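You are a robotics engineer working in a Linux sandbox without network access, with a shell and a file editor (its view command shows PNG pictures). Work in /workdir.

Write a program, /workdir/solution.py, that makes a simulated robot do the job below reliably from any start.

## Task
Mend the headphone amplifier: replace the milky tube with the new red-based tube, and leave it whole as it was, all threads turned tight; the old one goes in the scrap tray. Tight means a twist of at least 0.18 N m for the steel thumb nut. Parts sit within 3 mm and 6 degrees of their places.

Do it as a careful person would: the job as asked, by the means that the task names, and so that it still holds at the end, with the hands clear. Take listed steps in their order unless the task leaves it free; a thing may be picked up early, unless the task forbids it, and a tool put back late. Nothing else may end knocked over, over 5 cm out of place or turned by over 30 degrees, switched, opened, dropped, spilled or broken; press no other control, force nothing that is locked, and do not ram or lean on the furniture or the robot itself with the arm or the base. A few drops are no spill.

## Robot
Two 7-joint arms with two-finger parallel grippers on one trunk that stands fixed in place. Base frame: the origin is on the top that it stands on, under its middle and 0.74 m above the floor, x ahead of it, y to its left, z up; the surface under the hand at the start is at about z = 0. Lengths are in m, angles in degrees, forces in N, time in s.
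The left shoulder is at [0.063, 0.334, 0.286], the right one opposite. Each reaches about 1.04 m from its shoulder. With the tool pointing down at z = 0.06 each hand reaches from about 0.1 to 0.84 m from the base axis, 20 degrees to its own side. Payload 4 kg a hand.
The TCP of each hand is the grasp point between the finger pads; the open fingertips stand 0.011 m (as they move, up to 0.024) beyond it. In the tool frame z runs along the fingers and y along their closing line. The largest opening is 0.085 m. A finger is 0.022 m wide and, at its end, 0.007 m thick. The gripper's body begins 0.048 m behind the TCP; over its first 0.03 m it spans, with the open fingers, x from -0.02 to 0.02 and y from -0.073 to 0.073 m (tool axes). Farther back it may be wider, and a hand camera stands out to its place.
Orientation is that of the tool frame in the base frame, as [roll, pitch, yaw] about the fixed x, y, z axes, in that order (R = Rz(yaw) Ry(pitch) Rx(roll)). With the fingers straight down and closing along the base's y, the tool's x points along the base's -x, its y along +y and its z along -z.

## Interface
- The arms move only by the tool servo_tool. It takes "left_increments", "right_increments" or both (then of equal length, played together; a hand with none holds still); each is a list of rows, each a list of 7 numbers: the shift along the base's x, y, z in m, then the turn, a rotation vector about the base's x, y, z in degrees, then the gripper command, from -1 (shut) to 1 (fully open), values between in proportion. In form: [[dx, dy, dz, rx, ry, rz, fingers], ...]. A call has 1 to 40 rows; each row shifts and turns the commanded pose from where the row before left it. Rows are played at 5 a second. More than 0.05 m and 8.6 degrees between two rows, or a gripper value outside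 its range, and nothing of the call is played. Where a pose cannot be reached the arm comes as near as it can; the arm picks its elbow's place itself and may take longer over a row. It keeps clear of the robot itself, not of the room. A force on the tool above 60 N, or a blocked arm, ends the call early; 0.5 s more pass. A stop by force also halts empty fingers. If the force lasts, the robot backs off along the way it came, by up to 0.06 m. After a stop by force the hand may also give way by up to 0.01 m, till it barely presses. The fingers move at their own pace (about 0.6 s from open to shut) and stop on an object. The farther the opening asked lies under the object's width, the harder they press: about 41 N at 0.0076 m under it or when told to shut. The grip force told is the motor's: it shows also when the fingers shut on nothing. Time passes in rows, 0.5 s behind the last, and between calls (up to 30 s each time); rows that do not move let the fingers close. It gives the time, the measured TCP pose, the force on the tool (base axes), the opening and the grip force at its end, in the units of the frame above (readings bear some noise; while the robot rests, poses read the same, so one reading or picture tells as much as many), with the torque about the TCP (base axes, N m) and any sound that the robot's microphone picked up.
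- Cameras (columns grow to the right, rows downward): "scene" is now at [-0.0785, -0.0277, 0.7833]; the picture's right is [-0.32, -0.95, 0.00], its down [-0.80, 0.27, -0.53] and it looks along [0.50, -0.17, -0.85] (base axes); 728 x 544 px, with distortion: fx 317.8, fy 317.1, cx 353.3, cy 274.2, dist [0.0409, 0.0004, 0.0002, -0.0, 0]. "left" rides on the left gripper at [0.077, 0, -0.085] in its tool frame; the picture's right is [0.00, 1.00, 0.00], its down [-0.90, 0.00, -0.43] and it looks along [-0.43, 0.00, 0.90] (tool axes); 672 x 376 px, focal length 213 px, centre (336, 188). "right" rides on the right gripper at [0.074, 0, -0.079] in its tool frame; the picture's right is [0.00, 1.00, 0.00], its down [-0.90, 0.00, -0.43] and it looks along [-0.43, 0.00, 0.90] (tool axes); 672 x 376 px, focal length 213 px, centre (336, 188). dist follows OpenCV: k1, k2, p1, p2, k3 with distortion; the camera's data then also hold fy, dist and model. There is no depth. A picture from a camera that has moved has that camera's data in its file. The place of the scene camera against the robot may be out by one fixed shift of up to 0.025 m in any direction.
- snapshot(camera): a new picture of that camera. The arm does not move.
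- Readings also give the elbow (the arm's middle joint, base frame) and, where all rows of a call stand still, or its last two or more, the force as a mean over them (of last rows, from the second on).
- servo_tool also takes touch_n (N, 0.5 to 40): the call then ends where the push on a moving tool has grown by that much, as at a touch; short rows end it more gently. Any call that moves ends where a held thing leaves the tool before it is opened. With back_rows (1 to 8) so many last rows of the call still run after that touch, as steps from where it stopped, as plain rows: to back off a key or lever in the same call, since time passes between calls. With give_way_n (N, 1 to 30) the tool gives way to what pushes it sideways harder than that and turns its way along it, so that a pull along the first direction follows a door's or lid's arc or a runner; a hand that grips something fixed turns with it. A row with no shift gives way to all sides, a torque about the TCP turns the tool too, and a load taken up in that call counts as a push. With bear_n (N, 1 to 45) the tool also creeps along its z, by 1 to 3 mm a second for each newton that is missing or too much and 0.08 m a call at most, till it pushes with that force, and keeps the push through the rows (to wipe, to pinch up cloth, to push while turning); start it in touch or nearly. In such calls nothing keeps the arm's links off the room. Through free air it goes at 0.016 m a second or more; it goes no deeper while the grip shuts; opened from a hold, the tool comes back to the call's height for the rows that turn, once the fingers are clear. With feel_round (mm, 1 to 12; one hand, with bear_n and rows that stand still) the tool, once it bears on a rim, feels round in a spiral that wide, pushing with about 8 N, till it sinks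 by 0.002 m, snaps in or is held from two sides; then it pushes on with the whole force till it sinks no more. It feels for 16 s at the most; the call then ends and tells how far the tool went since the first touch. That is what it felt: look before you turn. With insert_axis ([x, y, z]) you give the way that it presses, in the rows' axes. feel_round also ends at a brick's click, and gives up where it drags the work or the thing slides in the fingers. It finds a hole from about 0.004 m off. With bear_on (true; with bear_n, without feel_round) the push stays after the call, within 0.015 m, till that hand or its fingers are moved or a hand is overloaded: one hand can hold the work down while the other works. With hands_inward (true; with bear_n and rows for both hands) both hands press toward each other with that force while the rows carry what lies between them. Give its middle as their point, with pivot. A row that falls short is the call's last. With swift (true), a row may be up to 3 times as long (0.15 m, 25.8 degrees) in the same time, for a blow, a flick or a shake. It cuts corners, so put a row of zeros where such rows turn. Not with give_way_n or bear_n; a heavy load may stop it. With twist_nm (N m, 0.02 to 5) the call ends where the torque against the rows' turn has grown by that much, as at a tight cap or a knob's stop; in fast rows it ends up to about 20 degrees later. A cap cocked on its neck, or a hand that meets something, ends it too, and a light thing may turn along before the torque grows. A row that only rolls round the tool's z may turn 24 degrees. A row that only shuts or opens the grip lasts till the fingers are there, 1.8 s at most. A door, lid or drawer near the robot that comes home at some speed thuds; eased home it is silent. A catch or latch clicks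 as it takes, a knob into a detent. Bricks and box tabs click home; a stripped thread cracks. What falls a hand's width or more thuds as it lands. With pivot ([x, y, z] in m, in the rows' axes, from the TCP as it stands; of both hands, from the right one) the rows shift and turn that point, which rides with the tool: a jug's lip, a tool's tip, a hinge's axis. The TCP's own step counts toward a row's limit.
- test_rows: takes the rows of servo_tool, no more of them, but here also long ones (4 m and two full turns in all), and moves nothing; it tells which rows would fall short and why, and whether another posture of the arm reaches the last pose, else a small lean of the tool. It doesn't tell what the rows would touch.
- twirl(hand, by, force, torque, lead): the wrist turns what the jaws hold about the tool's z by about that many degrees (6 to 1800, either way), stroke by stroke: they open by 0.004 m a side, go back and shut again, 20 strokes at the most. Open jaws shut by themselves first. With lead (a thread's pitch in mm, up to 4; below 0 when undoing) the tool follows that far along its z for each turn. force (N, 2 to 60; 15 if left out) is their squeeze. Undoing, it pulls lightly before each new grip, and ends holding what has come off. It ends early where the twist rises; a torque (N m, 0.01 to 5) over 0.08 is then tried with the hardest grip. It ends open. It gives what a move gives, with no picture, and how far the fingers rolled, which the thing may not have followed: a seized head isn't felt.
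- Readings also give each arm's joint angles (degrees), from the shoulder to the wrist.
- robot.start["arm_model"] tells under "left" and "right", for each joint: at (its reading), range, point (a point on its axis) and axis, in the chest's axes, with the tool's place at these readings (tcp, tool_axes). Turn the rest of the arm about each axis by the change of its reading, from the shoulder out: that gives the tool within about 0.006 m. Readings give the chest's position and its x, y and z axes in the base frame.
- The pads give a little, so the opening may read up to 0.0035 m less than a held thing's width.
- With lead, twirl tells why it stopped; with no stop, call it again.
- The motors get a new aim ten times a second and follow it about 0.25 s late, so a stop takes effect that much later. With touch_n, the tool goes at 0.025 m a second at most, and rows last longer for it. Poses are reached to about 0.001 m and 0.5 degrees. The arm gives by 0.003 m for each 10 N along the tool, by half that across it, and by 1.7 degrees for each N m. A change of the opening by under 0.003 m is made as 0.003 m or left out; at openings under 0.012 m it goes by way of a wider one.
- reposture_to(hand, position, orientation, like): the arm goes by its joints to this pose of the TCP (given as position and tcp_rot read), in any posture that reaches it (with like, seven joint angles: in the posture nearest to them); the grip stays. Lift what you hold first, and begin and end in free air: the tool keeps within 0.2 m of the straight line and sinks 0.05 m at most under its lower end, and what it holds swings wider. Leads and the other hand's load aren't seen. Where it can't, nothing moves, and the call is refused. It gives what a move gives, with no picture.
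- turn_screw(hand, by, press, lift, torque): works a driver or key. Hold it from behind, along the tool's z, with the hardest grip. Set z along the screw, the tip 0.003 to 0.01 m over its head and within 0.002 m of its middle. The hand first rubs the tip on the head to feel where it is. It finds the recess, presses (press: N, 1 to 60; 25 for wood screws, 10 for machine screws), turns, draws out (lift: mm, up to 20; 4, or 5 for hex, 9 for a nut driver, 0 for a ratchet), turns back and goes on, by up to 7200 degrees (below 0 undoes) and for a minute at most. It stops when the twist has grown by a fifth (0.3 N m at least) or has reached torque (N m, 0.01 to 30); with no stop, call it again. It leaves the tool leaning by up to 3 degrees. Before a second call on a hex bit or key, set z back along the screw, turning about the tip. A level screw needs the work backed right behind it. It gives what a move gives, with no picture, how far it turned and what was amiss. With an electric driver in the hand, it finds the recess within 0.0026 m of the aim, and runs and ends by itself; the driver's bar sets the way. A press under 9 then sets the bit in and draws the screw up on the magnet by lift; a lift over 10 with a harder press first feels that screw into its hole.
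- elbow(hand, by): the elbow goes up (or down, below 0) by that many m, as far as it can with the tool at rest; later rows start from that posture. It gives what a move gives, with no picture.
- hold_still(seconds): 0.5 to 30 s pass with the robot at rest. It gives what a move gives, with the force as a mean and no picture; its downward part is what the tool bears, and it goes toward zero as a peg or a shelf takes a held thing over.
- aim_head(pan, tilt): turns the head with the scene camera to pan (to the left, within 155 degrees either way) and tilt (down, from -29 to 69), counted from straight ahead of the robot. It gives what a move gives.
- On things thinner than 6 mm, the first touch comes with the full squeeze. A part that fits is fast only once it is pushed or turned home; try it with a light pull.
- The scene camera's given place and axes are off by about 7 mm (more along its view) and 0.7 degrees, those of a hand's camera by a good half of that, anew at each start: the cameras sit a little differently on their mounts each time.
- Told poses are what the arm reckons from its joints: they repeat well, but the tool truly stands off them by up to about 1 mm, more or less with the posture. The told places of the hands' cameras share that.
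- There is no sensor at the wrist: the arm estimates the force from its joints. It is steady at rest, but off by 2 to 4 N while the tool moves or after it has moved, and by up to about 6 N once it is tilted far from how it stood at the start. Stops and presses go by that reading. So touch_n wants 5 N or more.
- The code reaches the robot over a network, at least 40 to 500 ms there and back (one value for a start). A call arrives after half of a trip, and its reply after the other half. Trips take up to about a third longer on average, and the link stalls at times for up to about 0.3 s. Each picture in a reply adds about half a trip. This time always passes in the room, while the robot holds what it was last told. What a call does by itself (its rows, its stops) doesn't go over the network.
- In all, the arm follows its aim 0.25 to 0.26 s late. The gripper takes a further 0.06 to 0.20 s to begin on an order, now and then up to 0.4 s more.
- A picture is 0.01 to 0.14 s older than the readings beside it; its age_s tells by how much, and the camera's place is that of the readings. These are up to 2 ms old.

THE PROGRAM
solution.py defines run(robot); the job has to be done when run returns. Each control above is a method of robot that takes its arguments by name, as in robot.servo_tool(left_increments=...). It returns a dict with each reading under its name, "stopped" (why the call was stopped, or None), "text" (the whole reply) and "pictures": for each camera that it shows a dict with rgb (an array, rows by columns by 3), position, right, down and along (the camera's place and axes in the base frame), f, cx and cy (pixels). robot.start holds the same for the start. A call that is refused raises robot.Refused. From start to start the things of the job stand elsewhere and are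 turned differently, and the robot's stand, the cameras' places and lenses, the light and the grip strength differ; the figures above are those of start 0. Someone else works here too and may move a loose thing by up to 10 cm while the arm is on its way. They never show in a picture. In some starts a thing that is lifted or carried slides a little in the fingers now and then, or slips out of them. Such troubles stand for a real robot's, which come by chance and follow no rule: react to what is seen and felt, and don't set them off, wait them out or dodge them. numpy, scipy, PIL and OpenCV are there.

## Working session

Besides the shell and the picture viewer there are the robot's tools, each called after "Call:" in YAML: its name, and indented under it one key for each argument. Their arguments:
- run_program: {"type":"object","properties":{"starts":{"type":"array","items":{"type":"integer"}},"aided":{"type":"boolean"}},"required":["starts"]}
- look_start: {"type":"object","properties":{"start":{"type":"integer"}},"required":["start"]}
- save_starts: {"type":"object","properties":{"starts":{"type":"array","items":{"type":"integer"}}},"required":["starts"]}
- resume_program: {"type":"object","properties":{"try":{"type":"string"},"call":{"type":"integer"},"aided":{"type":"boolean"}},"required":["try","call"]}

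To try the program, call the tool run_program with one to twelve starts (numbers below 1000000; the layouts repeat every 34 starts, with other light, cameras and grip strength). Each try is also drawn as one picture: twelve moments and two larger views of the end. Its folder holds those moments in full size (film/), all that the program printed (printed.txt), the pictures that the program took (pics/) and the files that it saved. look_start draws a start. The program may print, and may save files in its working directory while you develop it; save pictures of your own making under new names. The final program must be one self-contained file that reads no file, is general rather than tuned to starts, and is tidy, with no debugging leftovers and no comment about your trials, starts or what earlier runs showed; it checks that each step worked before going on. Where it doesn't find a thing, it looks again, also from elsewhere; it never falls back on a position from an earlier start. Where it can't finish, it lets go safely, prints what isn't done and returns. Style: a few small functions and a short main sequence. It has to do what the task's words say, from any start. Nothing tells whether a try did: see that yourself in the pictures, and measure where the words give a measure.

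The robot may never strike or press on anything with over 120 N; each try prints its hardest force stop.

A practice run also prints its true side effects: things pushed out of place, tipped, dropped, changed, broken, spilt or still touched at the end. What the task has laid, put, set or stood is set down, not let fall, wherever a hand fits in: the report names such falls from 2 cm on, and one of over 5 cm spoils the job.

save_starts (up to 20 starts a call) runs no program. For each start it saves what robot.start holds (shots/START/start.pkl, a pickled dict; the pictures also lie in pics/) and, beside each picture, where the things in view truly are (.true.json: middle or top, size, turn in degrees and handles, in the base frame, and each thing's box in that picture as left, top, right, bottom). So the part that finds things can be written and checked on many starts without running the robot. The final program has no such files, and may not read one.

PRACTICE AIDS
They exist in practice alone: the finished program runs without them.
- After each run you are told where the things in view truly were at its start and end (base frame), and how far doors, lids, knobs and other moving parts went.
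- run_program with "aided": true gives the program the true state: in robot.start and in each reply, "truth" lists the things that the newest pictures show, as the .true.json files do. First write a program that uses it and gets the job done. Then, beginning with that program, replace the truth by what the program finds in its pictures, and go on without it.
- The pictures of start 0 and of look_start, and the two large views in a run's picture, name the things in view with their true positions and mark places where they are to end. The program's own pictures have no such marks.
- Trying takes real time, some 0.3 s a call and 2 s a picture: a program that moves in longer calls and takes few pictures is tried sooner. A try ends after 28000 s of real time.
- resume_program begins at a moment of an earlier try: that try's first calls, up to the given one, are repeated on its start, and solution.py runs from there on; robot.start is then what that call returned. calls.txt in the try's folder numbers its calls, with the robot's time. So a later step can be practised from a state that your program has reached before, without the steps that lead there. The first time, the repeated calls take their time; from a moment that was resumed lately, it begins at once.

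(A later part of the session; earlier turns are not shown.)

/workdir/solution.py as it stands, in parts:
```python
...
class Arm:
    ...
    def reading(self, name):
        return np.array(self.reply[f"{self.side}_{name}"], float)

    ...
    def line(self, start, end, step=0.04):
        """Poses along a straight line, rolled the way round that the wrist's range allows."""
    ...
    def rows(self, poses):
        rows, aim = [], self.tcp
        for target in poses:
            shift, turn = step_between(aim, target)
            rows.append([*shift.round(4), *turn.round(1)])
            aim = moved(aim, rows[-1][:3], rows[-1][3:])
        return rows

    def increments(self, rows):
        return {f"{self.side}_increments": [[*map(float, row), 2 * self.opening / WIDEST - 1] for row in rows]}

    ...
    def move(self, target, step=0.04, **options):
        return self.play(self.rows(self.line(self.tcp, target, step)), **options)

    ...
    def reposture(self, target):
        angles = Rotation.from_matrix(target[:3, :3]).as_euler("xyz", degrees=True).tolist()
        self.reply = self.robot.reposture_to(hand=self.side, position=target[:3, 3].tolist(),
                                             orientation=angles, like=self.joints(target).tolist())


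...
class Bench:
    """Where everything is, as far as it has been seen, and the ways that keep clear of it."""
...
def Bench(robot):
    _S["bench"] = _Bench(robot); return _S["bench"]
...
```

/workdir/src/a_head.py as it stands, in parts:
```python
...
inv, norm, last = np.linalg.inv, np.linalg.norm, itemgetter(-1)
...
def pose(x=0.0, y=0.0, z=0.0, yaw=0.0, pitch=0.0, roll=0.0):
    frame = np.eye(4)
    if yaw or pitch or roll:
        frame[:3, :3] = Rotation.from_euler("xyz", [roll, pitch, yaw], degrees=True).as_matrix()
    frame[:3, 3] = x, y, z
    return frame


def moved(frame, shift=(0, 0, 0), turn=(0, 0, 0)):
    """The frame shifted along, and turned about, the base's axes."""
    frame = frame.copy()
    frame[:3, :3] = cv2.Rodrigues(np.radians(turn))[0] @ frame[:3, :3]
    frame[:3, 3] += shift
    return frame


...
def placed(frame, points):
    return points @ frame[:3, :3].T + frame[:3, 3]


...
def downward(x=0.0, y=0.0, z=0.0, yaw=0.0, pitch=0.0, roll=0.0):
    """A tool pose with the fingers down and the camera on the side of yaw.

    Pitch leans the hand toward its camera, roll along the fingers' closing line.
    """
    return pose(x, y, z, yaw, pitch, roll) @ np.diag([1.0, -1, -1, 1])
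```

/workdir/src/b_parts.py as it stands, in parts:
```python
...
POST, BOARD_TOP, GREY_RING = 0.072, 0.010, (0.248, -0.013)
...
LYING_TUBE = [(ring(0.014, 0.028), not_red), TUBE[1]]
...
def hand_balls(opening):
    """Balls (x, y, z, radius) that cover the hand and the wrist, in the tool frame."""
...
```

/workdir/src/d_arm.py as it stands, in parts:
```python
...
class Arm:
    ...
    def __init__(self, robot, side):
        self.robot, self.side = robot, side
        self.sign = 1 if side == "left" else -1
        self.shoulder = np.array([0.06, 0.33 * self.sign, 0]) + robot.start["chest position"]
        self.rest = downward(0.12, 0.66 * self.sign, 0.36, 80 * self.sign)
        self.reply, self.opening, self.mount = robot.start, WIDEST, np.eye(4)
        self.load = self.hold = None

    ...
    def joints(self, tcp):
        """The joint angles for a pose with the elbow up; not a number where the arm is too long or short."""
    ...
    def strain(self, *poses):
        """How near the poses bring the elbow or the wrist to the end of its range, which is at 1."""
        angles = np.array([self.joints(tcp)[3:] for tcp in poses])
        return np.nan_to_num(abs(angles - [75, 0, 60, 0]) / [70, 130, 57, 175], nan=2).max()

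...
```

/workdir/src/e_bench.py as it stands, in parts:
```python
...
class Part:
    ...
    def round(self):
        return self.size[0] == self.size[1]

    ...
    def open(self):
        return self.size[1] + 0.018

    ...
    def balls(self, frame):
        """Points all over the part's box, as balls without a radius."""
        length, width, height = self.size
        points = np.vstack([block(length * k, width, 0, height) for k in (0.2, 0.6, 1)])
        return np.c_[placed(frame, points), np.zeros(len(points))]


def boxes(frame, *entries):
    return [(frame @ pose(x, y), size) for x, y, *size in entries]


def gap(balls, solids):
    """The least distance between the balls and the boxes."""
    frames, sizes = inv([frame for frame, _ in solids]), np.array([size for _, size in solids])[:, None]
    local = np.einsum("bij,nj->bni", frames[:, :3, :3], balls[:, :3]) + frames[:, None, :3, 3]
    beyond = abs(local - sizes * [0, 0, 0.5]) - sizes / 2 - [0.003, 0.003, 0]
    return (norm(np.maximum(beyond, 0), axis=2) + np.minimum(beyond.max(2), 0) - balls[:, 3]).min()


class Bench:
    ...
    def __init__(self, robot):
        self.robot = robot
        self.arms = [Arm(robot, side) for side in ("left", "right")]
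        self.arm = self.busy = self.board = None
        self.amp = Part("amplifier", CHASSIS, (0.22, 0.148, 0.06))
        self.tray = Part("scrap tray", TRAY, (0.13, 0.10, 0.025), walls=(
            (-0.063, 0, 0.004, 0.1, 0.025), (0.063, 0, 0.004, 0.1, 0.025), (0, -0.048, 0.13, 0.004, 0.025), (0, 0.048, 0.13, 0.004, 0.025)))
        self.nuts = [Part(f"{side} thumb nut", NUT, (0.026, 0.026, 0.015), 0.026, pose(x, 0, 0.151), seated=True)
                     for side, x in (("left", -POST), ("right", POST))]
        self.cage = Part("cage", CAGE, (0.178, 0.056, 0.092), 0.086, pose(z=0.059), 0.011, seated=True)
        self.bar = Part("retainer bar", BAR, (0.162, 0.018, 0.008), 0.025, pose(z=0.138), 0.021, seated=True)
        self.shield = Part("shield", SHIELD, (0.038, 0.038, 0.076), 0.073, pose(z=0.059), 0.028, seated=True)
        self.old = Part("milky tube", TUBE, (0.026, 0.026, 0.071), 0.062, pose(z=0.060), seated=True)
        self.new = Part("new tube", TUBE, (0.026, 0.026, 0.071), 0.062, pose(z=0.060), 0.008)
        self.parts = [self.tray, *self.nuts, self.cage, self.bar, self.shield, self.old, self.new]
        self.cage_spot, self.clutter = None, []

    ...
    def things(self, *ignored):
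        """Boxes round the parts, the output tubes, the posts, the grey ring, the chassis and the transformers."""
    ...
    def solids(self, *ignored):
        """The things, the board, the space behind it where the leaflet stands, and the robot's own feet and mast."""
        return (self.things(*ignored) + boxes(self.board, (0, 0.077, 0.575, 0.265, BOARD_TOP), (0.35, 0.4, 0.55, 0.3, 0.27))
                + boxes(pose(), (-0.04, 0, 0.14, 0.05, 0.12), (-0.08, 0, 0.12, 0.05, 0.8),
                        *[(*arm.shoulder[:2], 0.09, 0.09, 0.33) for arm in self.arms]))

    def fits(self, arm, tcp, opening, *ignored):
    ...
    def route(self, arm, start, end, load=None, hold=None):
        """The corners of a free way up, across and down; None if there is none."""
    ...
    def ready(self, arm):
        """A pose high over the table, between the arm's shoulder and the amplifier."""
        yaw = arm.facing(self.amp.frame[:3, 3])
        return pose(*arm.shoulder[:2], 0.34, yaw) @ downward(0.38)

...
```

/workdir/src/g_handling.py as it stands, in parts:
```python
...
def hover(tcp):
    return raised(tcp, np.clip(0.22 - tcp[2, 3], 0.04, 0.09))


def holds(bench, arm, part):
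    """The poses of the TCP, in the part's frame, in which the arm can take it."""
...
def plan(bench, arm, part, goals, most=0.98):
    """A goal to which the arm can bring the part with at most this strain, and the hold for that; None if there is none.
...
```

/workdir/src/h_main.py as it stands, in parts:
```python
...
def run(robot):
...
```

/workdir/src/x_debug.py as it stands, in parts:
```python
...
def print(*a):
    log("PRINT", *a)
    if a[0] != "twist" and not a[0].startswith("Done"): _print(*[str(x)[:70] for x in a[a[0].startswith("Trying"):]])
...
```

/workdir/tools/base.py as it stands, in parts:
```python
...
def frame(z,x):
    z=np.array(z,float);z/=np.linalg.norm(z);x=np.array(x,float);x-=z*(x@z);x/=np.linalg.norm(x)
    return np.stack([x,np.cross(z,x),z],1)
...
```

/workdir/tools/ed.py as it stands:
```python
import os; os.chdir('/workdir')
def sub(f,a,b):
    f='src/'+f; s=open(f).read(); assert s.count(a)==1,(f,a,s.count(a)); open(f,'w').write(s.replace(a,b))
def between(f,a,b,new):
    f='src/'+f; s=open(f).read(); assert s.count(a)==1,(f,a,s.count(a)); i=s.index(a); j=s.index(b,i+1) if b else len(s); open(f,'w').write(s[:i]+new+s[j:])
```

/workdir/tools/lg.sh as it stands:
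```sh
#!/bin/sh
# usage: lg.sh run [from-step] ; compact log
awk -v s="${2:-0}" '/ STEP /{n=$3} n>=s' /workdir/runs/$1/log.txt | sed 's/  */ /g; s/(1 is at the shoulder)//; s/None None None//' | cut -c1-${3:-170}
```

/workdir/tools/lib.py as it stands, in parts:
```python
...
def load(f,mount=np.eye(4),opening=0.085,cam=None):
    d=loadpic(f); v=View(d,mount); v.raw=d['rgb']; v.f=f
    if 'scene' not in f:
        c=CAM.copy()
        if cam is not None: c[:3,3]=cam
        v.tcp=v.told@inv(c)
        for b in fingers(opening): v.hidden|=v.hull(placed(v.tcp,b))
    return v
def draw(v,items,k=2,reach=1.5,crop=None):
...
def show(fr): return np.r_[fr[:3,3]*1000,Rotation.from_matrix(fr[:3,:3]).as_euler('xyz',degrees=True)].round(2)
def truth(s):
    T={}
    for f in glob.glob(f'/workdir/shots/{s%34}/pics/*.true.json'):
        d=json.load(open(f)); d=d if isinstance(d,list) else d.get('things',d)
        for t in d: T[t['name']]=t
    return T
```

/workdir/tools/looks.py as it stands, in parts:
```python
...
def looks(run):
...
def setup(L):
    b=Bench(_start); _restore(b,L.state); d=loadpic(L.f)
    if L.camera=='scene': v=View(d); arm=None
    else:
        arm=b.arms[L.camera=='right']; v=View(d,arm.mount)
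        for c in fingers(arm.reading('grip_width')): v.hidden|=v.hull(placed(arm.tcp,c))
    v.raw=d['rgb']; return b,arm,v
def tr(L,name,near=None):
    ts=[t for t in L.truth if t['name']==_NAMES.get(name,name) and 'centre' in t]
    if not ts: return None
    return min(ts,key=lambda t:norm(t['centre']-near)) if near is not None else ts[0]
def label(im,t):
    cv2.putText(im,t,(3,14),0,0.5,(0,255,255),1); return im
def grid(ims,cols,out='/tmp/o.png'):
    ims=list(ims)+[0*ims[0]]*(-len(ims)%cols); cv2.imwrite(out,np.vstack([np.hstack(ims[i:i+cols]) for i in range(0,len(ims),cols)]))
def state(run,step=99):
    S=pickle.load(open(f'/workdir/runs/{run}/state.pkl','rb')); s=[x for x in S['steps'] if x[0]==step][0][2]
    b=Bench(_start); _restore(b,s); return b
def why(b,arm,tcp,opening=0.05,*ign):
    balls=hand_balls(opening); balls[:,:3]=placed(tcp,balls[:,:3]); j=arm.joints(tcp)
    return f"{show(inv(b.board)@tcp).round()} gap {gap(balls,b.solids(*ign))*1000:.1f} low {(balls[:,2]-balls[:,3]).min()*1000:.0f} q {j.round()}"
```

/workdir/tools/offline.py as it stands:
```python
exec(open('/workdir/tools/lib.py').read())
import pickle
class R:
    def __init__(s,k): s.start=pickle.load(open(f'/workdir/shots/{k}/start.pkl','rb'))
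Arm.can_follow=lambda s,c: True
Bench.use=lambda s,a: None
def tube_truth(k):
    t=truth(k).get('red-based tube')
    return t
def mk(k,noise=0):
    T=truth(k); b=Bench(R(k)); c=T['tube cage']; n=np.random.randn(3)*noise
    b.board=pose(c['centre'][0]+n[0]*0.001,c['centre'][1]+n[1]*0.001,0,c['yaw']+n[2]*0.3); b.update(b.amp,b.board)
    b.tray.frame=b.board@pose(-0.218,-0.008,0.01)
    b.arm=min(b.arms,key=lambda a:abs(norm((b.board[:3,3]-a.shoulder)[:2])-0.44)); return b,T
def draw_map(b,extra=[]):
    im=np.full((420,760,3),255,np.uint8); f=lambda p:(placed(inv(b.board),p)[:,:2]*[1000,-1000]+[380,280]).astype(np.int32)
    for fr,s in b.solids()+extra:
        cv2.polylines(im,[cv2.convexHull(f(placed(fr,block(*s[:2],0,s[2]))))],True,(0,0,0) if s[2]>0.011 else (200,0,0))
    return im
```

View /workdir/runs/034_start6/film/02_50s.png

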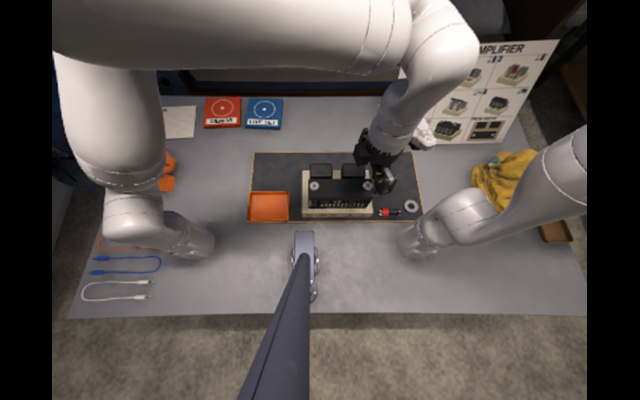

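View /workdir/runs/034_start9/pics/008_scene.png

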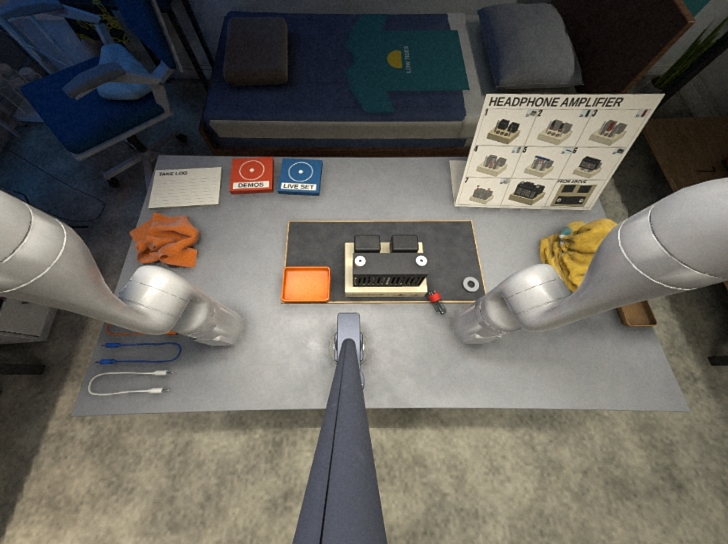

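```bash
cd /workdir; tools/lg.sh 034_start10 2 150 | head -32; echo; tools/lg.sh 034_start14 15 150 | head -24
```

```text
[43] STEP 2 find_new_tube
[43] #7 tube 0.28 292.4 -177.6 14.5 / -179 89 -160 err [-6.3 -3.9 -0.2] tilt 92
[49] #8 tube 0.26 292.4 -177.7 14.6 / 179 89 -161 err [-5.8 -3.7 -0.2] tilt 92
[49] #8 tube 0.53 295.0 -180.8 14.6 / 180 89 -145 err [-0.8 -2. -0.1] tilt 92
[49] STEP 3 transfer new tube
[49] plan right new tube on_the_mat 0.85 None cpu 1.5
[71] plan left new tube on_the_mat 0.85 265.0 130.0 10.0 / 0 0 150 hold -13.0 0.0 56.9 / 180 -50 0 cpu 5.1
[76] #9 tube 0.44 297.9 -176.4 14.5 / 179 89 -145 err [ 3.8 -4.7 -0.3] tilt 92
[76] #9 tube 0.44 298.2 -176.1 14.7 / 179 89 -145 err [ 4. -5.1 -0.1] tilt 92
[78] #10 tube 0.27 304.9 -169.6 14.4 / 179 89 -144 err [ 11.2 -11.3 -0.3] tilt 92
[78] #10 tube 0.30 309.1 -167.8 14.7 / 180 89 -145 err [ 12.1 -16.1 0. ] tilt 92
[78] PRINT Trying again: the new tube is not where it was
[78] #11 tube 0.34 306.8 -168.3 14.6 / -180 89 -145 err [ 11.4 -13.9 -0.1] tilt 92
[78] #11 tube 0.31 308.6 -167.8 14.7 / 180 89 -145 err [ 12.2 -15.6 0. ] tilt 92
[78] plan right new tube on_the_mat 0.85 None cpu 1.4
[78] plan left new tube on_the_mat 0.85 265.0 130.0 10.0 / 0 0 150 hold -13.0 0.0 56.9 / 180 -50 0 cpu 4.8
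[91] #12 tube 0.42 299.4 -174.0 14.7 / -180 89 -145 err [ 5.6 -6.7 0. ] tilt 92
[91] #12 tube 0.42 299.1 -174.1 14.7 / -179 89 -145 err [ 5.3 -6.5 -0. ] tilt 92
[91] PRINT Trying again: the new tube is not where it was
[91] #13 tube 0.44 299.0 -174.4 14.6 / 180 89 -146 err [ 5.1 -6.3 -0.2] tilt 92
[91] #13 tube 0.43 299.4 -174.4 14.7 / -180 89 -145 err [ 5.4 -6.5 -0. ] tilt 92
[91] plan right new tube on_the_mat 0.85 None cpu 1.7
[91] plan left new tube on_the_mat 0.85 265.0 130.0 10.0 / 0 0 150 hold -13.0 0.0 56.9 / 180 -50 0 cpu 4.2
[102] #14 tube 0.42 298.2 -174.9 14.6 / 180 89 -146 err [ 4.7 -5.5 -0.1] tilt 92
[102] #14 tube 0.44 298.7 -175.0 14.7 / 180 89 -145 err [ 4.8 -5.8 -0.1] tilt 92
[105] #15 tube 0.21 305.5 -172.0 14.4 / -179 89 -145 err [ 7.1 -13.1 -0.3] tilt 92
[105] #15 tube 0.28 309.6 -167.4 14.7 / 180 89 -145 err [ 12.5 -16.6 -0. ] tilt 92
[105] PRINT Trying again: the new tube is not where it was
[105] #16 tube 0.31 308.7 -168.8 14.6 / 179 89 -145 err [ 11.4 -15.6 -0.1] tilt 92
[105] #16 tube 0.27 309.7 -167.5 14.7 / 180 89 -145 err [ 12.4 -16.7 -0. ] tilt 92
[105] plan right new tube on_the_mat 0.85 None cpu 1.6
[105] plan left new tube on_the_mat 0.85 265.0 130.0 10.0 / 0 0 150 hold -13.0 0.0 56.9 / 180 -50 0 cpu 3.9

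[635] STEP 15 transfer left thumb nut
[635] plan left left thumb nut in_its_seat 0.85 -71.7 -0.7 151.0 / 0 0 -0 hold 0.0 0.0 26.0 / 180 0 90 
[640] #57 standing left thumb nut sup 0.82 -154.7 129.7 10.0 / 0 0 -0 err [ 0.2 -0.8 -0.5] 
[642] #58 standing left thumb nut sup 0.77 -154.9 129.8 10.0 / 0 0 -0 err [ 0.3 -0.5 -0.5] 
[646] took 0.0252 29.5 q [ 51. 35. 6. 120. -8. 26. -38.] F [-0.8 0.6 -0.5]
[646] #59 held left thumb nut d -0.6 0.4 25.6 / -180 0 90 err [-0.1 -0.7 -0.5] tilt 1 w 0.0252
[654] #60 held left thumb nut d -0.7 -0.2 25.6 / -180 0 90 err [-0.7 -0.9 -0.7] tilt 1 w 0.0252
[654] #60 standing amplifier sup 0.71 0.9 -0.9 0.0 / 0 0 -0 err [ 0.4 -1.3 -0.5] yaw -0.3 
[658] push True from -72.4 -0.1 167.0 / 0 -0 45 to -72.9 -0.1 156.4 / 0 -0 45 F [-2.3 0.8 0.4]
[662] free? False 0.1816 [-3.7 1.7 -9.7]
[662] let go left thumb nut -72.3 1.0 156.0 / 0 -0 174 F [-3.7 1.7 -9.7] w 0.0252
[666] #61 standing amplifier sup 0.64 -0.0 0.1 0.0 / 0 0 -0 err [ 0.4 -0.6 -0.5] yaw -0.4 
[666] STEP 16 tighten left thumb nut
[683] twist mean -0.03 top 0.07
[700] twist mean 0.00 top 0.10
[731] twist mean -0.02 top 0.06
[771] twist mean -0.01 top 0.10
[791] twist mean 0.23 top 0.35
[805] twist mean 0.14 top 0.35
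[805] let go left thumb nut -72.7 1.5 149.3 / 0 0 49 F [-2.3 -2.2 -3.9] w 0.0255
[809] STEP 17 transfer right thumb nut
[809] plan left right thumb nut in_its_seat 0.85 72.0 -0.4 151.0 / 0 0 -0 hold 0.0 0.0 27.0 / 180 0 0 
[815] #62 standing right thumb nut sup 0.76 -255.3 75.9 10.0 / 0 0 0 err [ 0.5 -0.2 -0.5] 
[815] PRINT Trying again: the right thumb nut is not where it was
```

```bash
cd /workdir; python3 - <<'E'
exec(open('tools/looks.py').read())
b=state('034_start14')
for p in b.parts: print(p.name, p.seated, show(inv(b.board)@p.frame).round())
n=[p for p in b.nuts if not p.seated]
for nut in n:
  print(nut.name)
  for t in nut.turns:
    print(why(b,b.arm,nut.frame@t@downward(z=nut.grip),nut.open,nut))
E
```

```text
scrap tray False [-232.    5.   10.    0.    0.   90.]
left thumb nut True [-72.   1. 151.   0.   0.  -0.]
right thumb nut False [-255.   76.   10.    0.    0.    0.]
cage True [-0.  0. 59.  0.  0. -0.]
retainer bar True [ -0.   0. 138.   0.   0.  -0.]
shield True [-0.  0. 59.  0.  0. -0.]
milky tube False [-204.  -32.   28.  179.   89.  -60.]
new tube True [-0.  0. 60.  0.  0. -0.]
right thumb nut
[-255.   76.   36.  180.    0.    0.] gap 5.1 low 15 q [ 41.  29.   0. 140.  -0.  11.  49.]
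[-255.   76.   36. -180.    0. -180.] gap 5.1 low 15 q [  41.   29.    0.  140.   -0.   11. -131.]
[-255.   76.   36.  180.    0.   90.] gap -2.2 low 15 q [ 41.  29.   0. 140.  -0.  11. -41.]
[-255.   76.   36.  180.    0.  -90.] gap -2.2 low 15 q [ 41.  29.   0. 140.   0.  11. 139.]
[-255.   76.   36.  180.    0.   30.] gap 0.9 low 15 q [ 41.  29.   0. 140.  -0.  11.  19.]
[-255.   76.   36.  180.    0.  -30.] gap -4.2 low 15 q [ 41.  29.   0. 140.  -0.  11.  79.]
[-255.   76.   36.  180.    0.   60.] gap -2.3 low 15 q [ 41.  29.   0. 140.  -0.  11. -11.]
[-255.   76.   36.  180.    0.  -60.] gap -1.9 low 15 q [ 41.  29.   0. 140.   0.  11. 109.]
[-255.   76.   36.  180.    0.  120.] gap -1.9 low 15 q [ 41.  29.   0. 140.  -0.  11. -71.]
[-255.   76.   36. -180.    0. -120.] gap -2.3 low 15 q [ 41.  29.   0. 140.  -0.  11. 169.]
[-255.   76.   36.  180.    0.  150.] gap -4.2 low 15 q [  41.   29.    0.  140.   -0.   11. -101.]
[-255.   76.   36.  180.    0. -150.] gap 0.9 low 15 q [  41.   29.    0.  140.   -0.   11. -161.]
```

```bash
cd /workdir; grep -h "scrap tray" runs/034_start*/log.txt | sed 's/  */ /g' | cut -c1-150; tools/lg.sh 034_start14 17 150 | head -16
```

```text
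[538] STEP 9 find scrap tray
[542] #32 standing scrap tray sup 0.75 -218.8 -8.1 10.0 / 0 0 0 err [-0.3 1.3 -0.5] yaw -0.0 
[576] #35 standing scrap tray sup 0.56 -216.1 -10.4 10.0 / 0 0 -1 err [-2.6 -1.4 -0.5] yaw -0.5 
[1070] PRINT Done: the new tube is in, both thumb nuts are tight and the milky tube lies in the scrap tray.
[458] STEP 9 find scrap tray
[462] #27 standing scrap tray sup 0.75 -219.1 -9.0 10.0 / 0 0 0 err [-0.4 0.8 -0.5] yaw -0.0 
[496] #30 standing scrap tray sup 0.55 -232.4 5.1 10.0 / 0 0 90 err [13.7 14.1 -0.5] yaw 89.7 
[488] STEP 9 find scrap tray
[507] #30 standing scrap tray sup 0.82 -212.1 -6.6 10.0 / 0 0 -1 err [ 0.1 -5.9 -0.5] yaw -0.2 
[558] #33 standing scrap tray sup 0.56 -235.2 7.8 10.0 / 0 0 -90 err [14.3 17.2 -0.5] yaw -89.9 
[1077] PRINT Done: the new tube is in, both thumb nuts are tight and the milky tube lies in the scrap tray.
[500] STEP 9 find scrap tray
[503] #30 standing scrap tray sup 0.62 -218.5 -9.9 10.0 / 0 0 -0 err [ 0.9 0.2 -0.5] yaw -0.7 
[540] #33 standing scrap tray sup 0.53 -217.5 -14.7 10.0 / 0 0 0 err [-3.9 -0.7 -0.5] yaw -0.3 
[1064] PRINT Done: the new tube is in, both thumb nuts are tight and the milky tube lies in the scrap tray.
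[558] STEP 9 find scrap tray
[564] #31 standing scrap tray sup 0.74 -217.4 -7.4 10.0 / 0 0 -0 err [-1.9 -0.5 -0.5] yaw -0.3 
[601] #34 standing scrap tray sup 0.72 -221.4 -6.6 10.0 / 0 0 0 err [ 0.3 -3.9 -0.5] yaw 0.0 
[1179] PRINT Done: the new tube is in, both thumb nuts are tight and the milky tube lies in the scrap tray.
[809] STEP 17 transfer right thumb nut
[809] plan left right thumb nut in_its_seat 0.85 72.0 -0.4 151.0 / 0 0 -0 hold 0.0 0.0 27.0 / 180 0 0 
[815] #62 standing right thumb nut sup 0.76 -255.3 75.9 10.0 / 0 0 0 err [ 0.5 -0.2 -0.5] 
[815] PRINT Trying again: the right thumb nut is not where it was
[815] #63 standing right thumb nut sup 0.77 -255.3 75.8 10.0 / 0 0 0 err [ 0.4 -0.1 -0.5] 
[815] plan left right thumb nut in_its_seat 0.85 None 
[815] plan left right thumb nut in_its_seat 0.97 None 
[815] plan left right thumb nut on_the_mat 0.85 None 
[815] plan left right thumb nut on_the_mat 0.97 None 
[815] plan right right thumb nut on_the_mat 0.85 None 
[815] plan right right thumb nut on_the_mat 0.97 None 
[815] PRINT Trying again: there is no way to move the right thumb nut
[815] #64 standing right thumb nut sup 0.76 -255.4 75.7 10.0 / 0 0 0 err [ 0.3 -0.1 -0.5] 
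[815] plan left right thumb nut in_its_seat 0.85 None 
[815] plan left right thumb nut in_its_seat 0.97 None 
[815] plan left right thumb nut on_the_mat 0.85 None 
```

```bash
cd /workdir; python3 - <<'E'
exec(open('tools/looks.py').read())
b=state('034_start14'); arm=b.arm; nut=b.nuts[1]
print(b.busy, show(arm.tcp))
for h in holds(b,arm,nut):
    t=nut.frame@h; print(show(h), arm.strain(t,hover(t)), b.route(arm,b.ready(arm),t) is not None)
print(plan(b,arm,nut,in_its_seat,0.97))
L=looks('034_start14')[63]; b,arm,v=setup(L); nut=b.nuts[1]
print(show(arm.tcp), arm.joints(arm.tcp), arm.strain(arm.tcp), show(nut.frame))
for h in holds(b,arm,nut):
    t=nut.frame@h; print(show(h), arm.strain(t,hover(t)), b.route(arm,arm.tcp,t) is not None, arm.joints(t))
print(plan(b,arm,nut,in_its_seat,0.97))
E
grep -A30 "STEP 17" runs/034_start14/log.txt | grep '!' | cut -c1-300
```

```text
None [ 120.4  660.4  360.5 -179.9   -0.1   80.1]
None
[ 297.2  114.1  127.3 -179.8    0.1  -89.9] [ 42.4981  17.8789   0.     124.6662   0.3443  37.3758  47.1286] 0.7095175605018151 [259.35 154.86  10.     0.     0.   -90.  ]
None
```

```bash
cd /workdir; python3 - <<'E'
exec(open('tools/looks.py').read())
print(truth(9)['red-based tube']); print(truth(6)['red-based tube'])
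b=state('034_start6',3); arm=b.arm; b.busy=arm
import cProfile,pstats
cProfile.run('plan(b,arm,b.new,laid_on_the_mat,0.85); plan(b,arm,b.new,on_the_mat,0.85)','/tmp/p')
pstats.Stats('/tmp/p').sort_stats('cumtime').print_stats(16)
col=boxes(pose(),(*b.arms[1].shoulder[:2],0.09,0.09,0.33))
for h in holds(b,arm,b.new):
    t=b.new.frame@h; balls=hand_balls(0.044); balls[:,:3]=placed(t,balls[:,:3])
    print(show(h), round(arm.strain(t,hover(t)),2), round(gap(balls,col)*1000))
E
```

```text
{'name': 'red-based tube', 'centre': [0.122, -0.243, 0.021], 'size': [0.029, 0.029, 0.071], 'yaw': 140.0, 'tilt': 108, 'foot_top_z': [-0.009, 0.051]}
{'name': 'red-based tube', 'centre': [0.153, -0.272, 0.024], 'size': [0.029, 0.029, 0.071], 'yaw': -12.0, 'tilt': 92, 'foot_top_z': [0.006, 0.042]}
Sun Dec 27 04:28:24 2026    /tmp/p

         581859 function calls in 4.078 seconds

   Ordered by: cumulative time
   List reduced from 152 to 16 due to restriction <16>

   ncalls  tottime  percall  cumtime  percall filename:lineno(function)
        1    0.000    0.000    4.078    4.078 {built-in method builtins.exec}
        1    0.000    0.000    4.078    4.078 <string>:1(<module>)
        2    0.021    0.010    4.078    2.039 /workdir/src/g_handling.py:45(plan)
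     3460    0.085    0.000    2.616    0.001 /workdir/src/e_bench.py:127(fits)
        4    0.026    0.007    2.407    0.602 /workdir/src/g_handling.py:33(holds)
     1280    0.005    0.000    2.326    0.002 {built-in method builtins.all}
      162    0.024    0.000    2.177    0.013 /workdir/src/g_handling.py:41(<genexpr>)
     2554    0.034    0.000    2.146    0.001 /workdir/src/g_handling.py:42(<genexpr>)
     2103    0.445    0.000    1.725    0.001 /workdir/src/e_bench.py:54(gap)
        2    0.059    0.029    0.858    0.429 /workdir/src/e_bench.py:172(free_spots)
    39639    0.358    0.000    0.689    0.000 /workdir/src/a_head.py:25(pose)
     1345    0.040    0.000    0.587    0.000 /workdir/src/e_bench.py:121(solids)
     2103    0.522    0.000    0.522    0.000 {built-in method numpy._core._multiarray_umath.c_einsum}
        2    0.002    0.001    0.510    0.255 /workdir/src/g_handling.py:20(laid_on_the_mat)
    16194    0.179    0.000    0.479    0.000 /workdir/src/e_bench.py:50(boxes)


[-17.85   6.5   46.   160.   -90.     0.  ] 0.33 6
```

```bash
cd /workdir; cat src/[a-h]_*.py > solution.py; cat >> solution.py <<'E'

def run(robot):
    b = Bench(robot); L, Rr = b.arms
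    for a in b.arms: a.reposture(a.rest)
    L.reposture(downward(0.33, -0.1, 0.3, -60))
    import pickle
    out = []
    def ok(t):
        poses = L.line(L.tcp, t)[::-1][::6][::-1]
        r = robot.test_rows(**L.increments(L.rows(poses)))["text"]
        return "every row is in reach" in r, r
    for rest in (None, downward(0.12, -0.8, 0.36, -80)):
        if rest is not None: Rr.move(rest)
        print("right q", Rr.reading("joint angles"))
        for z, az in product((0.04, 0.13, 0.22), (10, 50, 90)):
            row = []
            for yaw in (0, 90, 180, 270):
                lo, hi = 0.06, 0.22
                for _ in range(6 if rest is None else 5):
                    d = (lo + hi) / 2
                    t = downward(0.063 + d * np.cos(np.radians(az)), -0.334 + d * np.sin(np.radians(az)), z, az + yaw)
                    good, r = ok(t); out.append((rest is None, t, good, r))
                    lo, hi = (lo, d) if good else (d, hi)
                row.append(round(hi * 1000))
            print(z, az, row)
    pickle.dump(out, open("probe.pkl", "wb"))
E
```

```text
(no output)
```

Call:
run_program:
  starts: [6]
  aided: true

```text
start 6: the program ran to its end; ended at 115 s after 400 calls; force stops 0; side effects: none; picture: runs/035_start6/film.png
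truly, at the start (base frame, m): tube shield middle [0.183, -0.1, 0.097], turned -90.0 degrees; tube cage middle [0.183, -0.1, 0.105], turned -90.0 degrees; red-based tube middle [0.153, -0.272, 0.024], turned -12.0 degrees; steel thumb nut middle [0.183, -0.028, 0.158], turned -90.0 degrees; steel thumb nut middle [0.183, -0.172, 0.158], turned -90.0 degrees; scrap top [0.175, 0.118, 0.014], turned -90.0 degrees; amp leaflet middle [0.52, -0.5, 0.133], turned -89.0 degrees; blue tape carton middle [0.565, 0.16, 0.009], turned -93.0 degrees; headphone amplifier middle [0.215, -0.1, 0.085], turned -90.0 degrees
truly, at the end (base frame, m): tube shield middle [0.183, -0.1, 0.097], turned -90.0 degrees; tube cage middle [0.183, -0.1, 0.105], turned -90.0 degrees; red-based tube middle [0.153, -0.272, 0.024], turned -12.0 degrees; steel thumb nut middle [0.183, -0.028, 0.158], turned -90.0 degrees; steel thumb nut middle [0.183, -0.172, 0.158], turned -90.0 degrees; scrap top [0.175, 0.118, 0.014], turned -90.0 degrees; headphone amplifier middle [0.215, -0.1, 0.085], turned -90.0 degrees; black project board middle [0.26, -0.1, 0.011], turned -90.0 degrees; small brown tray middle [0.098, -0.768, 0.009], turned -90.0 degrees; yellow band t-shirt middle [0.273, -0.665, 0.035], its own corners (two of the hem, then the upper outer ends) [[0.193, -0.659, 0.002], [0.272, -0.639, 0.001], [0.291, -0.763, 0.001], [0.213, -0.592, 0.003]], the middle of its top edge [0.366, -0.717, 0.002], 18% lying open; scrap tray middle [0.175, 0.118, 0.023], turned -90.0 degrees
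right q [-70.    2.9  10.6  93.7  -0.6  83.4   0.6]
0.04 10 [108, 130, 153, 130]
0.04 50 [110, 130, 153, 130]
0.04 90 [110, 130, 153, 130]
0.13 10 [113, 130, 155, 130]
0.13 50 [115, 130, 158, 130]
0.13 90 [113, 130, 155, 130]
0.22 10 [118, 135, 155, 135]
0.22 50 [120, 135, 155, 135]
0.22 90 [115, 135, 150, 135]
right q [-74.2  22.4  14.   69.2  -5.3  89.1   7.2]
0.04 10 [110, 130, 155, 130]
0.04 50 [110, 130, 155, 130]
0.04 90 [110, 130, 155, 130]
0.13 10 [115, 130, 155, 130]
0.13 50 [115, 130, 155, 130]
0.13 90 [115, 130, 155, 130]
0.22 10 [120, 135, 155, 135]
0.22 50 [120, 135, 155, 135]
0.22 90 [115, 135, 150, 135]
```

```bash
cd /workdir; python3 - <<'E'
exec(open('tools/ed.py').read())
sub('e_bench.py','''    local = np.einsum("bij,nj->bni", frames[:, :3, :3], balls[:, :3]) + frames[:, None, :3, 3]
    beyond = abs(local - sizes * [0, 0, 0.5]) - sizes / 2 - [0.003, 0.003, 0]
    return (norm(np.maximum(beyond, 0), axis=2) + np.minimum(beyond.max(2), 0) - balls[:, 3]).min()
''','''    local = frames[:, :3, :3] @ balls[:, :3].T + frames[:, :3, 3:]
    beyond = abs(local - sizes * [[0], [0], [0.5]]) - sizes / 2 - [[0.003], [0.003], [0]]
    return (norm(np.maximum(beyond, 0), axis=1) + np.minimum(beyond.max(1), 0) - balls[:, 3]).min()
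''')
sub('e_bench.py','np.array([size for _, size in solids])[:, None]','np.array([size for _, size in solids])[..., None]')
sub('e_bench.py','''        """The things, the board, the space behind it where the leaflet stands, and the robot's own feet and mast."""
        return (self.things(*ignored) + boxes(self.board, (0, 0.077, 0.575, 0.265, BOARD_TOP), (0.35, 0.4, 0.55, 0.3, 0.27))
                + boxes(pose(), (-0.04, 0, 0.14, 0.05, 0.12), (-0.08, 0, 0.12, 0.05, 0.8),
                        *[(*arm.shoulder[:2], 0.09, 0.09, 0.33) for arm in self.arms]))
''','''        """The things, the robot, the board and the space behind it where the leaflet stands."""
        return self.things(*ignored) + self.body + boxes(self.board, (0, 0.077, 0.575, 0.265, BOARD_TOP), (0.35, 0.4, 0.55, 0.3, 0.27))
''')
sub('e_bench.py','''        self.arm = self.busy = self.board = None
''','''        self.arm = self.busy = self.board = None
        self.body = boxes(pose(), (-0.04, 0, 0.14, 0.05, 0.12), (-0.08, 0, 0.12, 0.05, 0.8)) + [
            (pose(*arm.shoulder[:2], 0, yaw), (0.098, 0.037, 0.6)) for arm in self.arms for yaw in (0, 45, 90, 135)]
''')
sub('d_arm.py','np.array([0.06, 0.33 * self.sign, 0])','np.array([0.063, 0.334 * self.sign, 0])')
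E
python3 - <<'E'
exec(open('/workdir/tools/offline.py').read())
print(R(0).start['arm_model']['left'] if 0 else '')
for k in (0,1,2,3,6,9,17,22):
    s=R(k).start; m=s['arm_model']; 
    js=m['right']['joints'] if isinstance(m['right'],dict) and 'joints' in m['right'] else m['right']
    print(k, s['chest position'], str(js)[:260])
b,_=mk(6)
out=pickle.load(open('/workdir/runs/035_start6/probe.pkl','rb'))
g=[]
for rest,t,good,r in out:
    balls=hand_balls(0.085); balls[:,:3]=placed(t,balls[:,:3]); g.append((gap(balls,b.body[2:])*1000,good))
g=np.array(g); print('min gap ok',np.sort(g[g[:,1]==1,0])[:10],'max gap refused',np.sort(g[g[:,1]==0,0])[-30:])
E
```

```text
0 [-0.0001, 0.0, 0.2859] {'at': [26.61, 13.52, 62.48, 87.21, -11.99, 86.46, -144.06], 'range': [[-175.0, 175.0], [-126.0, 126.0], [-175.0, 175.0], [2.0, 145.0], [-175.0, 175.0], [-117.0, 117.0], [-175.0, 175.0]], 'point': [[0.06, -0.33, -0.1283], [0.0624, -0.3348, 0.0], [0.1092, -0.31
1 [-0.0001, -0.0001, 0.2856] {'at': [42.47, 13.04, 70.21, 80.8, -12.29, 94.59, -153.72], 'range': [[-175.0, 175.0], [-126.0, 126.0], [-175.0, 175.0], [2.0, 145.0], [-175.0, 175.0], [-117.0, 117.0], [-175.0, 175.0]], 'point': [[0.06, -0.33, -0.1283], [0.0636, -0.334, 0.0], [0.103, -0.3066,
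2 [0.0001, -0.0001, 0.2858] {'at': [52.05, 25.23, 2.51, 68.38, -1.1, 86.36, 130.31], 'range': [[-175.0, 175.0], [-126.0, 126.0], [-175.0, 175.0], [2.0, 145.0], [-175.0, 175.0], [-117.0, 117.0], [-175.0, 175.0]], 'point': [[0.06, -0.33, -0.1283], [0.0642, -0.3333, 0.0], [0.1244, -0.2665, 
3 [0.0, 0.0001, 0.2859] {'at': [104.24, -38.72, 68.91, 99.09, 35.83, 95.59, 143.55], 'range': [[-175.0, 175.0], [-126.0, 126.0], [-175.0, 175.0], [2.0, 145.0], [-175.0, 175.0], [-117.0, 117.0], [-175.0, 175.0]], 'point': [[0.06, -0.33, -0.1283], [0.0652, -0.3287, 0.0], [0.1038, -0.45
6 [-0.0001, -0.0001, 0.2857] {'at': [35.01, 12.98, 64.55, 81.0, -11.71, 93.28, -151.69], 'range': [[-175.0, 175.0], [-126.0, 126.0], [-175.0, 175.0], [2.0, 145.0], [-175.0, 175.0], [-117.0, 117.0], [-175.0, 175.0]], 'point': [[0.06, -0.33, -0.1283], [0.0631, -0.3344, 0.0], [0.1054, -0.312
9 [0.0, -0.0001, 0.2858] {'at': [94.52, -22.82, 61.45, 96.2, 20.03, 94.85, 146.74], 'range': [[-175.0, 175.0], [-126.0, 126.0], [-175.0, 175.0], [2.0, 145.0], [-175.0, 175.0], [-117.0, 117.0], [-175.0, 175.0]], 'point': [[0.06, -0.33, -0.1283], [0.0654, -0.3296, 0.0], [0.0781, -0.4104
17 [0.0001, -0.0001, 0.2858] {'at': [113.7, -31.02, 68.29, 100.34, 28.63, 91.88, 132.45], 'range': [[-175.0, 175.0], [-126.0, 126.0], [-175.0, 175.0], [2.0, 145.0], [-175.0, 175.0], [-117.0, 117.0], [-175.0, 175.0]], 'point': [[0.06, -0.33, -0.1283], [0.0649, -0.3278, 0.0], [0.1143, -0.42
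22 [0.0, -0.0001, 0.286] {'at': [15.51, 21.81, 52.37, 82.91, -17.2, 83.57, -143.32], 'range': [[-175.0, 175.0], [-126.0, 126.0], [-175.0, 175.0], [2.0, 145.0], [-175.0, 175.0], [-117.0, 117.0], [-175.0, 175.0]], 'point': [[0.06, -0.33, -0.1283], [0.0614, -0.3352, 0.0], [0.1385, -0.320
min gap ok [-11.9    -11.9    -10.5014 -10.3495  -9.6345  -9.4     -8.0394  -8.0394  -8.0394  -8.0394] max gap refused [-3.1135 -3.1135 -3.1135 -2.9635 -2.9635 -2.9    -2.9    -2.9    -2.9    -2.1249 -2.1249 -1.4559 -1.4559 -1.4559 -1.4559 -0.623  -0.623  -0.623  -0.623  -0.4    -0.4    -0.4    -0.4     0.3655
  1.0062  1.0062  1.8674  1.8674  2.1     2.1   ]
```

```bash
cd /workdir; python3 - <<'E'
exec(open('tools/ed.py').read())
sub('d_arm.py','np.array([0.063, 0.334 * self.sign, 0])','np.array([0.06, 0.33 * self.sign, 0])')
exec(open('tools/looks.py').read())
Ls=looks('034_start10'); ims=[]
b,arm,v=setup(Ls[8]); fr=b.new.frame; t=tr(Ls[8],'new tube'); fr=moved(fr,t['centre']-placed(fr,np.array([0,0,0.0355])))
for n in (8,9,10):
    b,arm,v=setup(Ls[n-1])
    im=draw(v,[(LYING_TUBE,fr)],k=6,crop=(placed(fr,np.array([0,0,0.035])),45)); ims.append(label(im,f'#{n}'))
grid(ims,3)
E
```

```text
(no output)
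```

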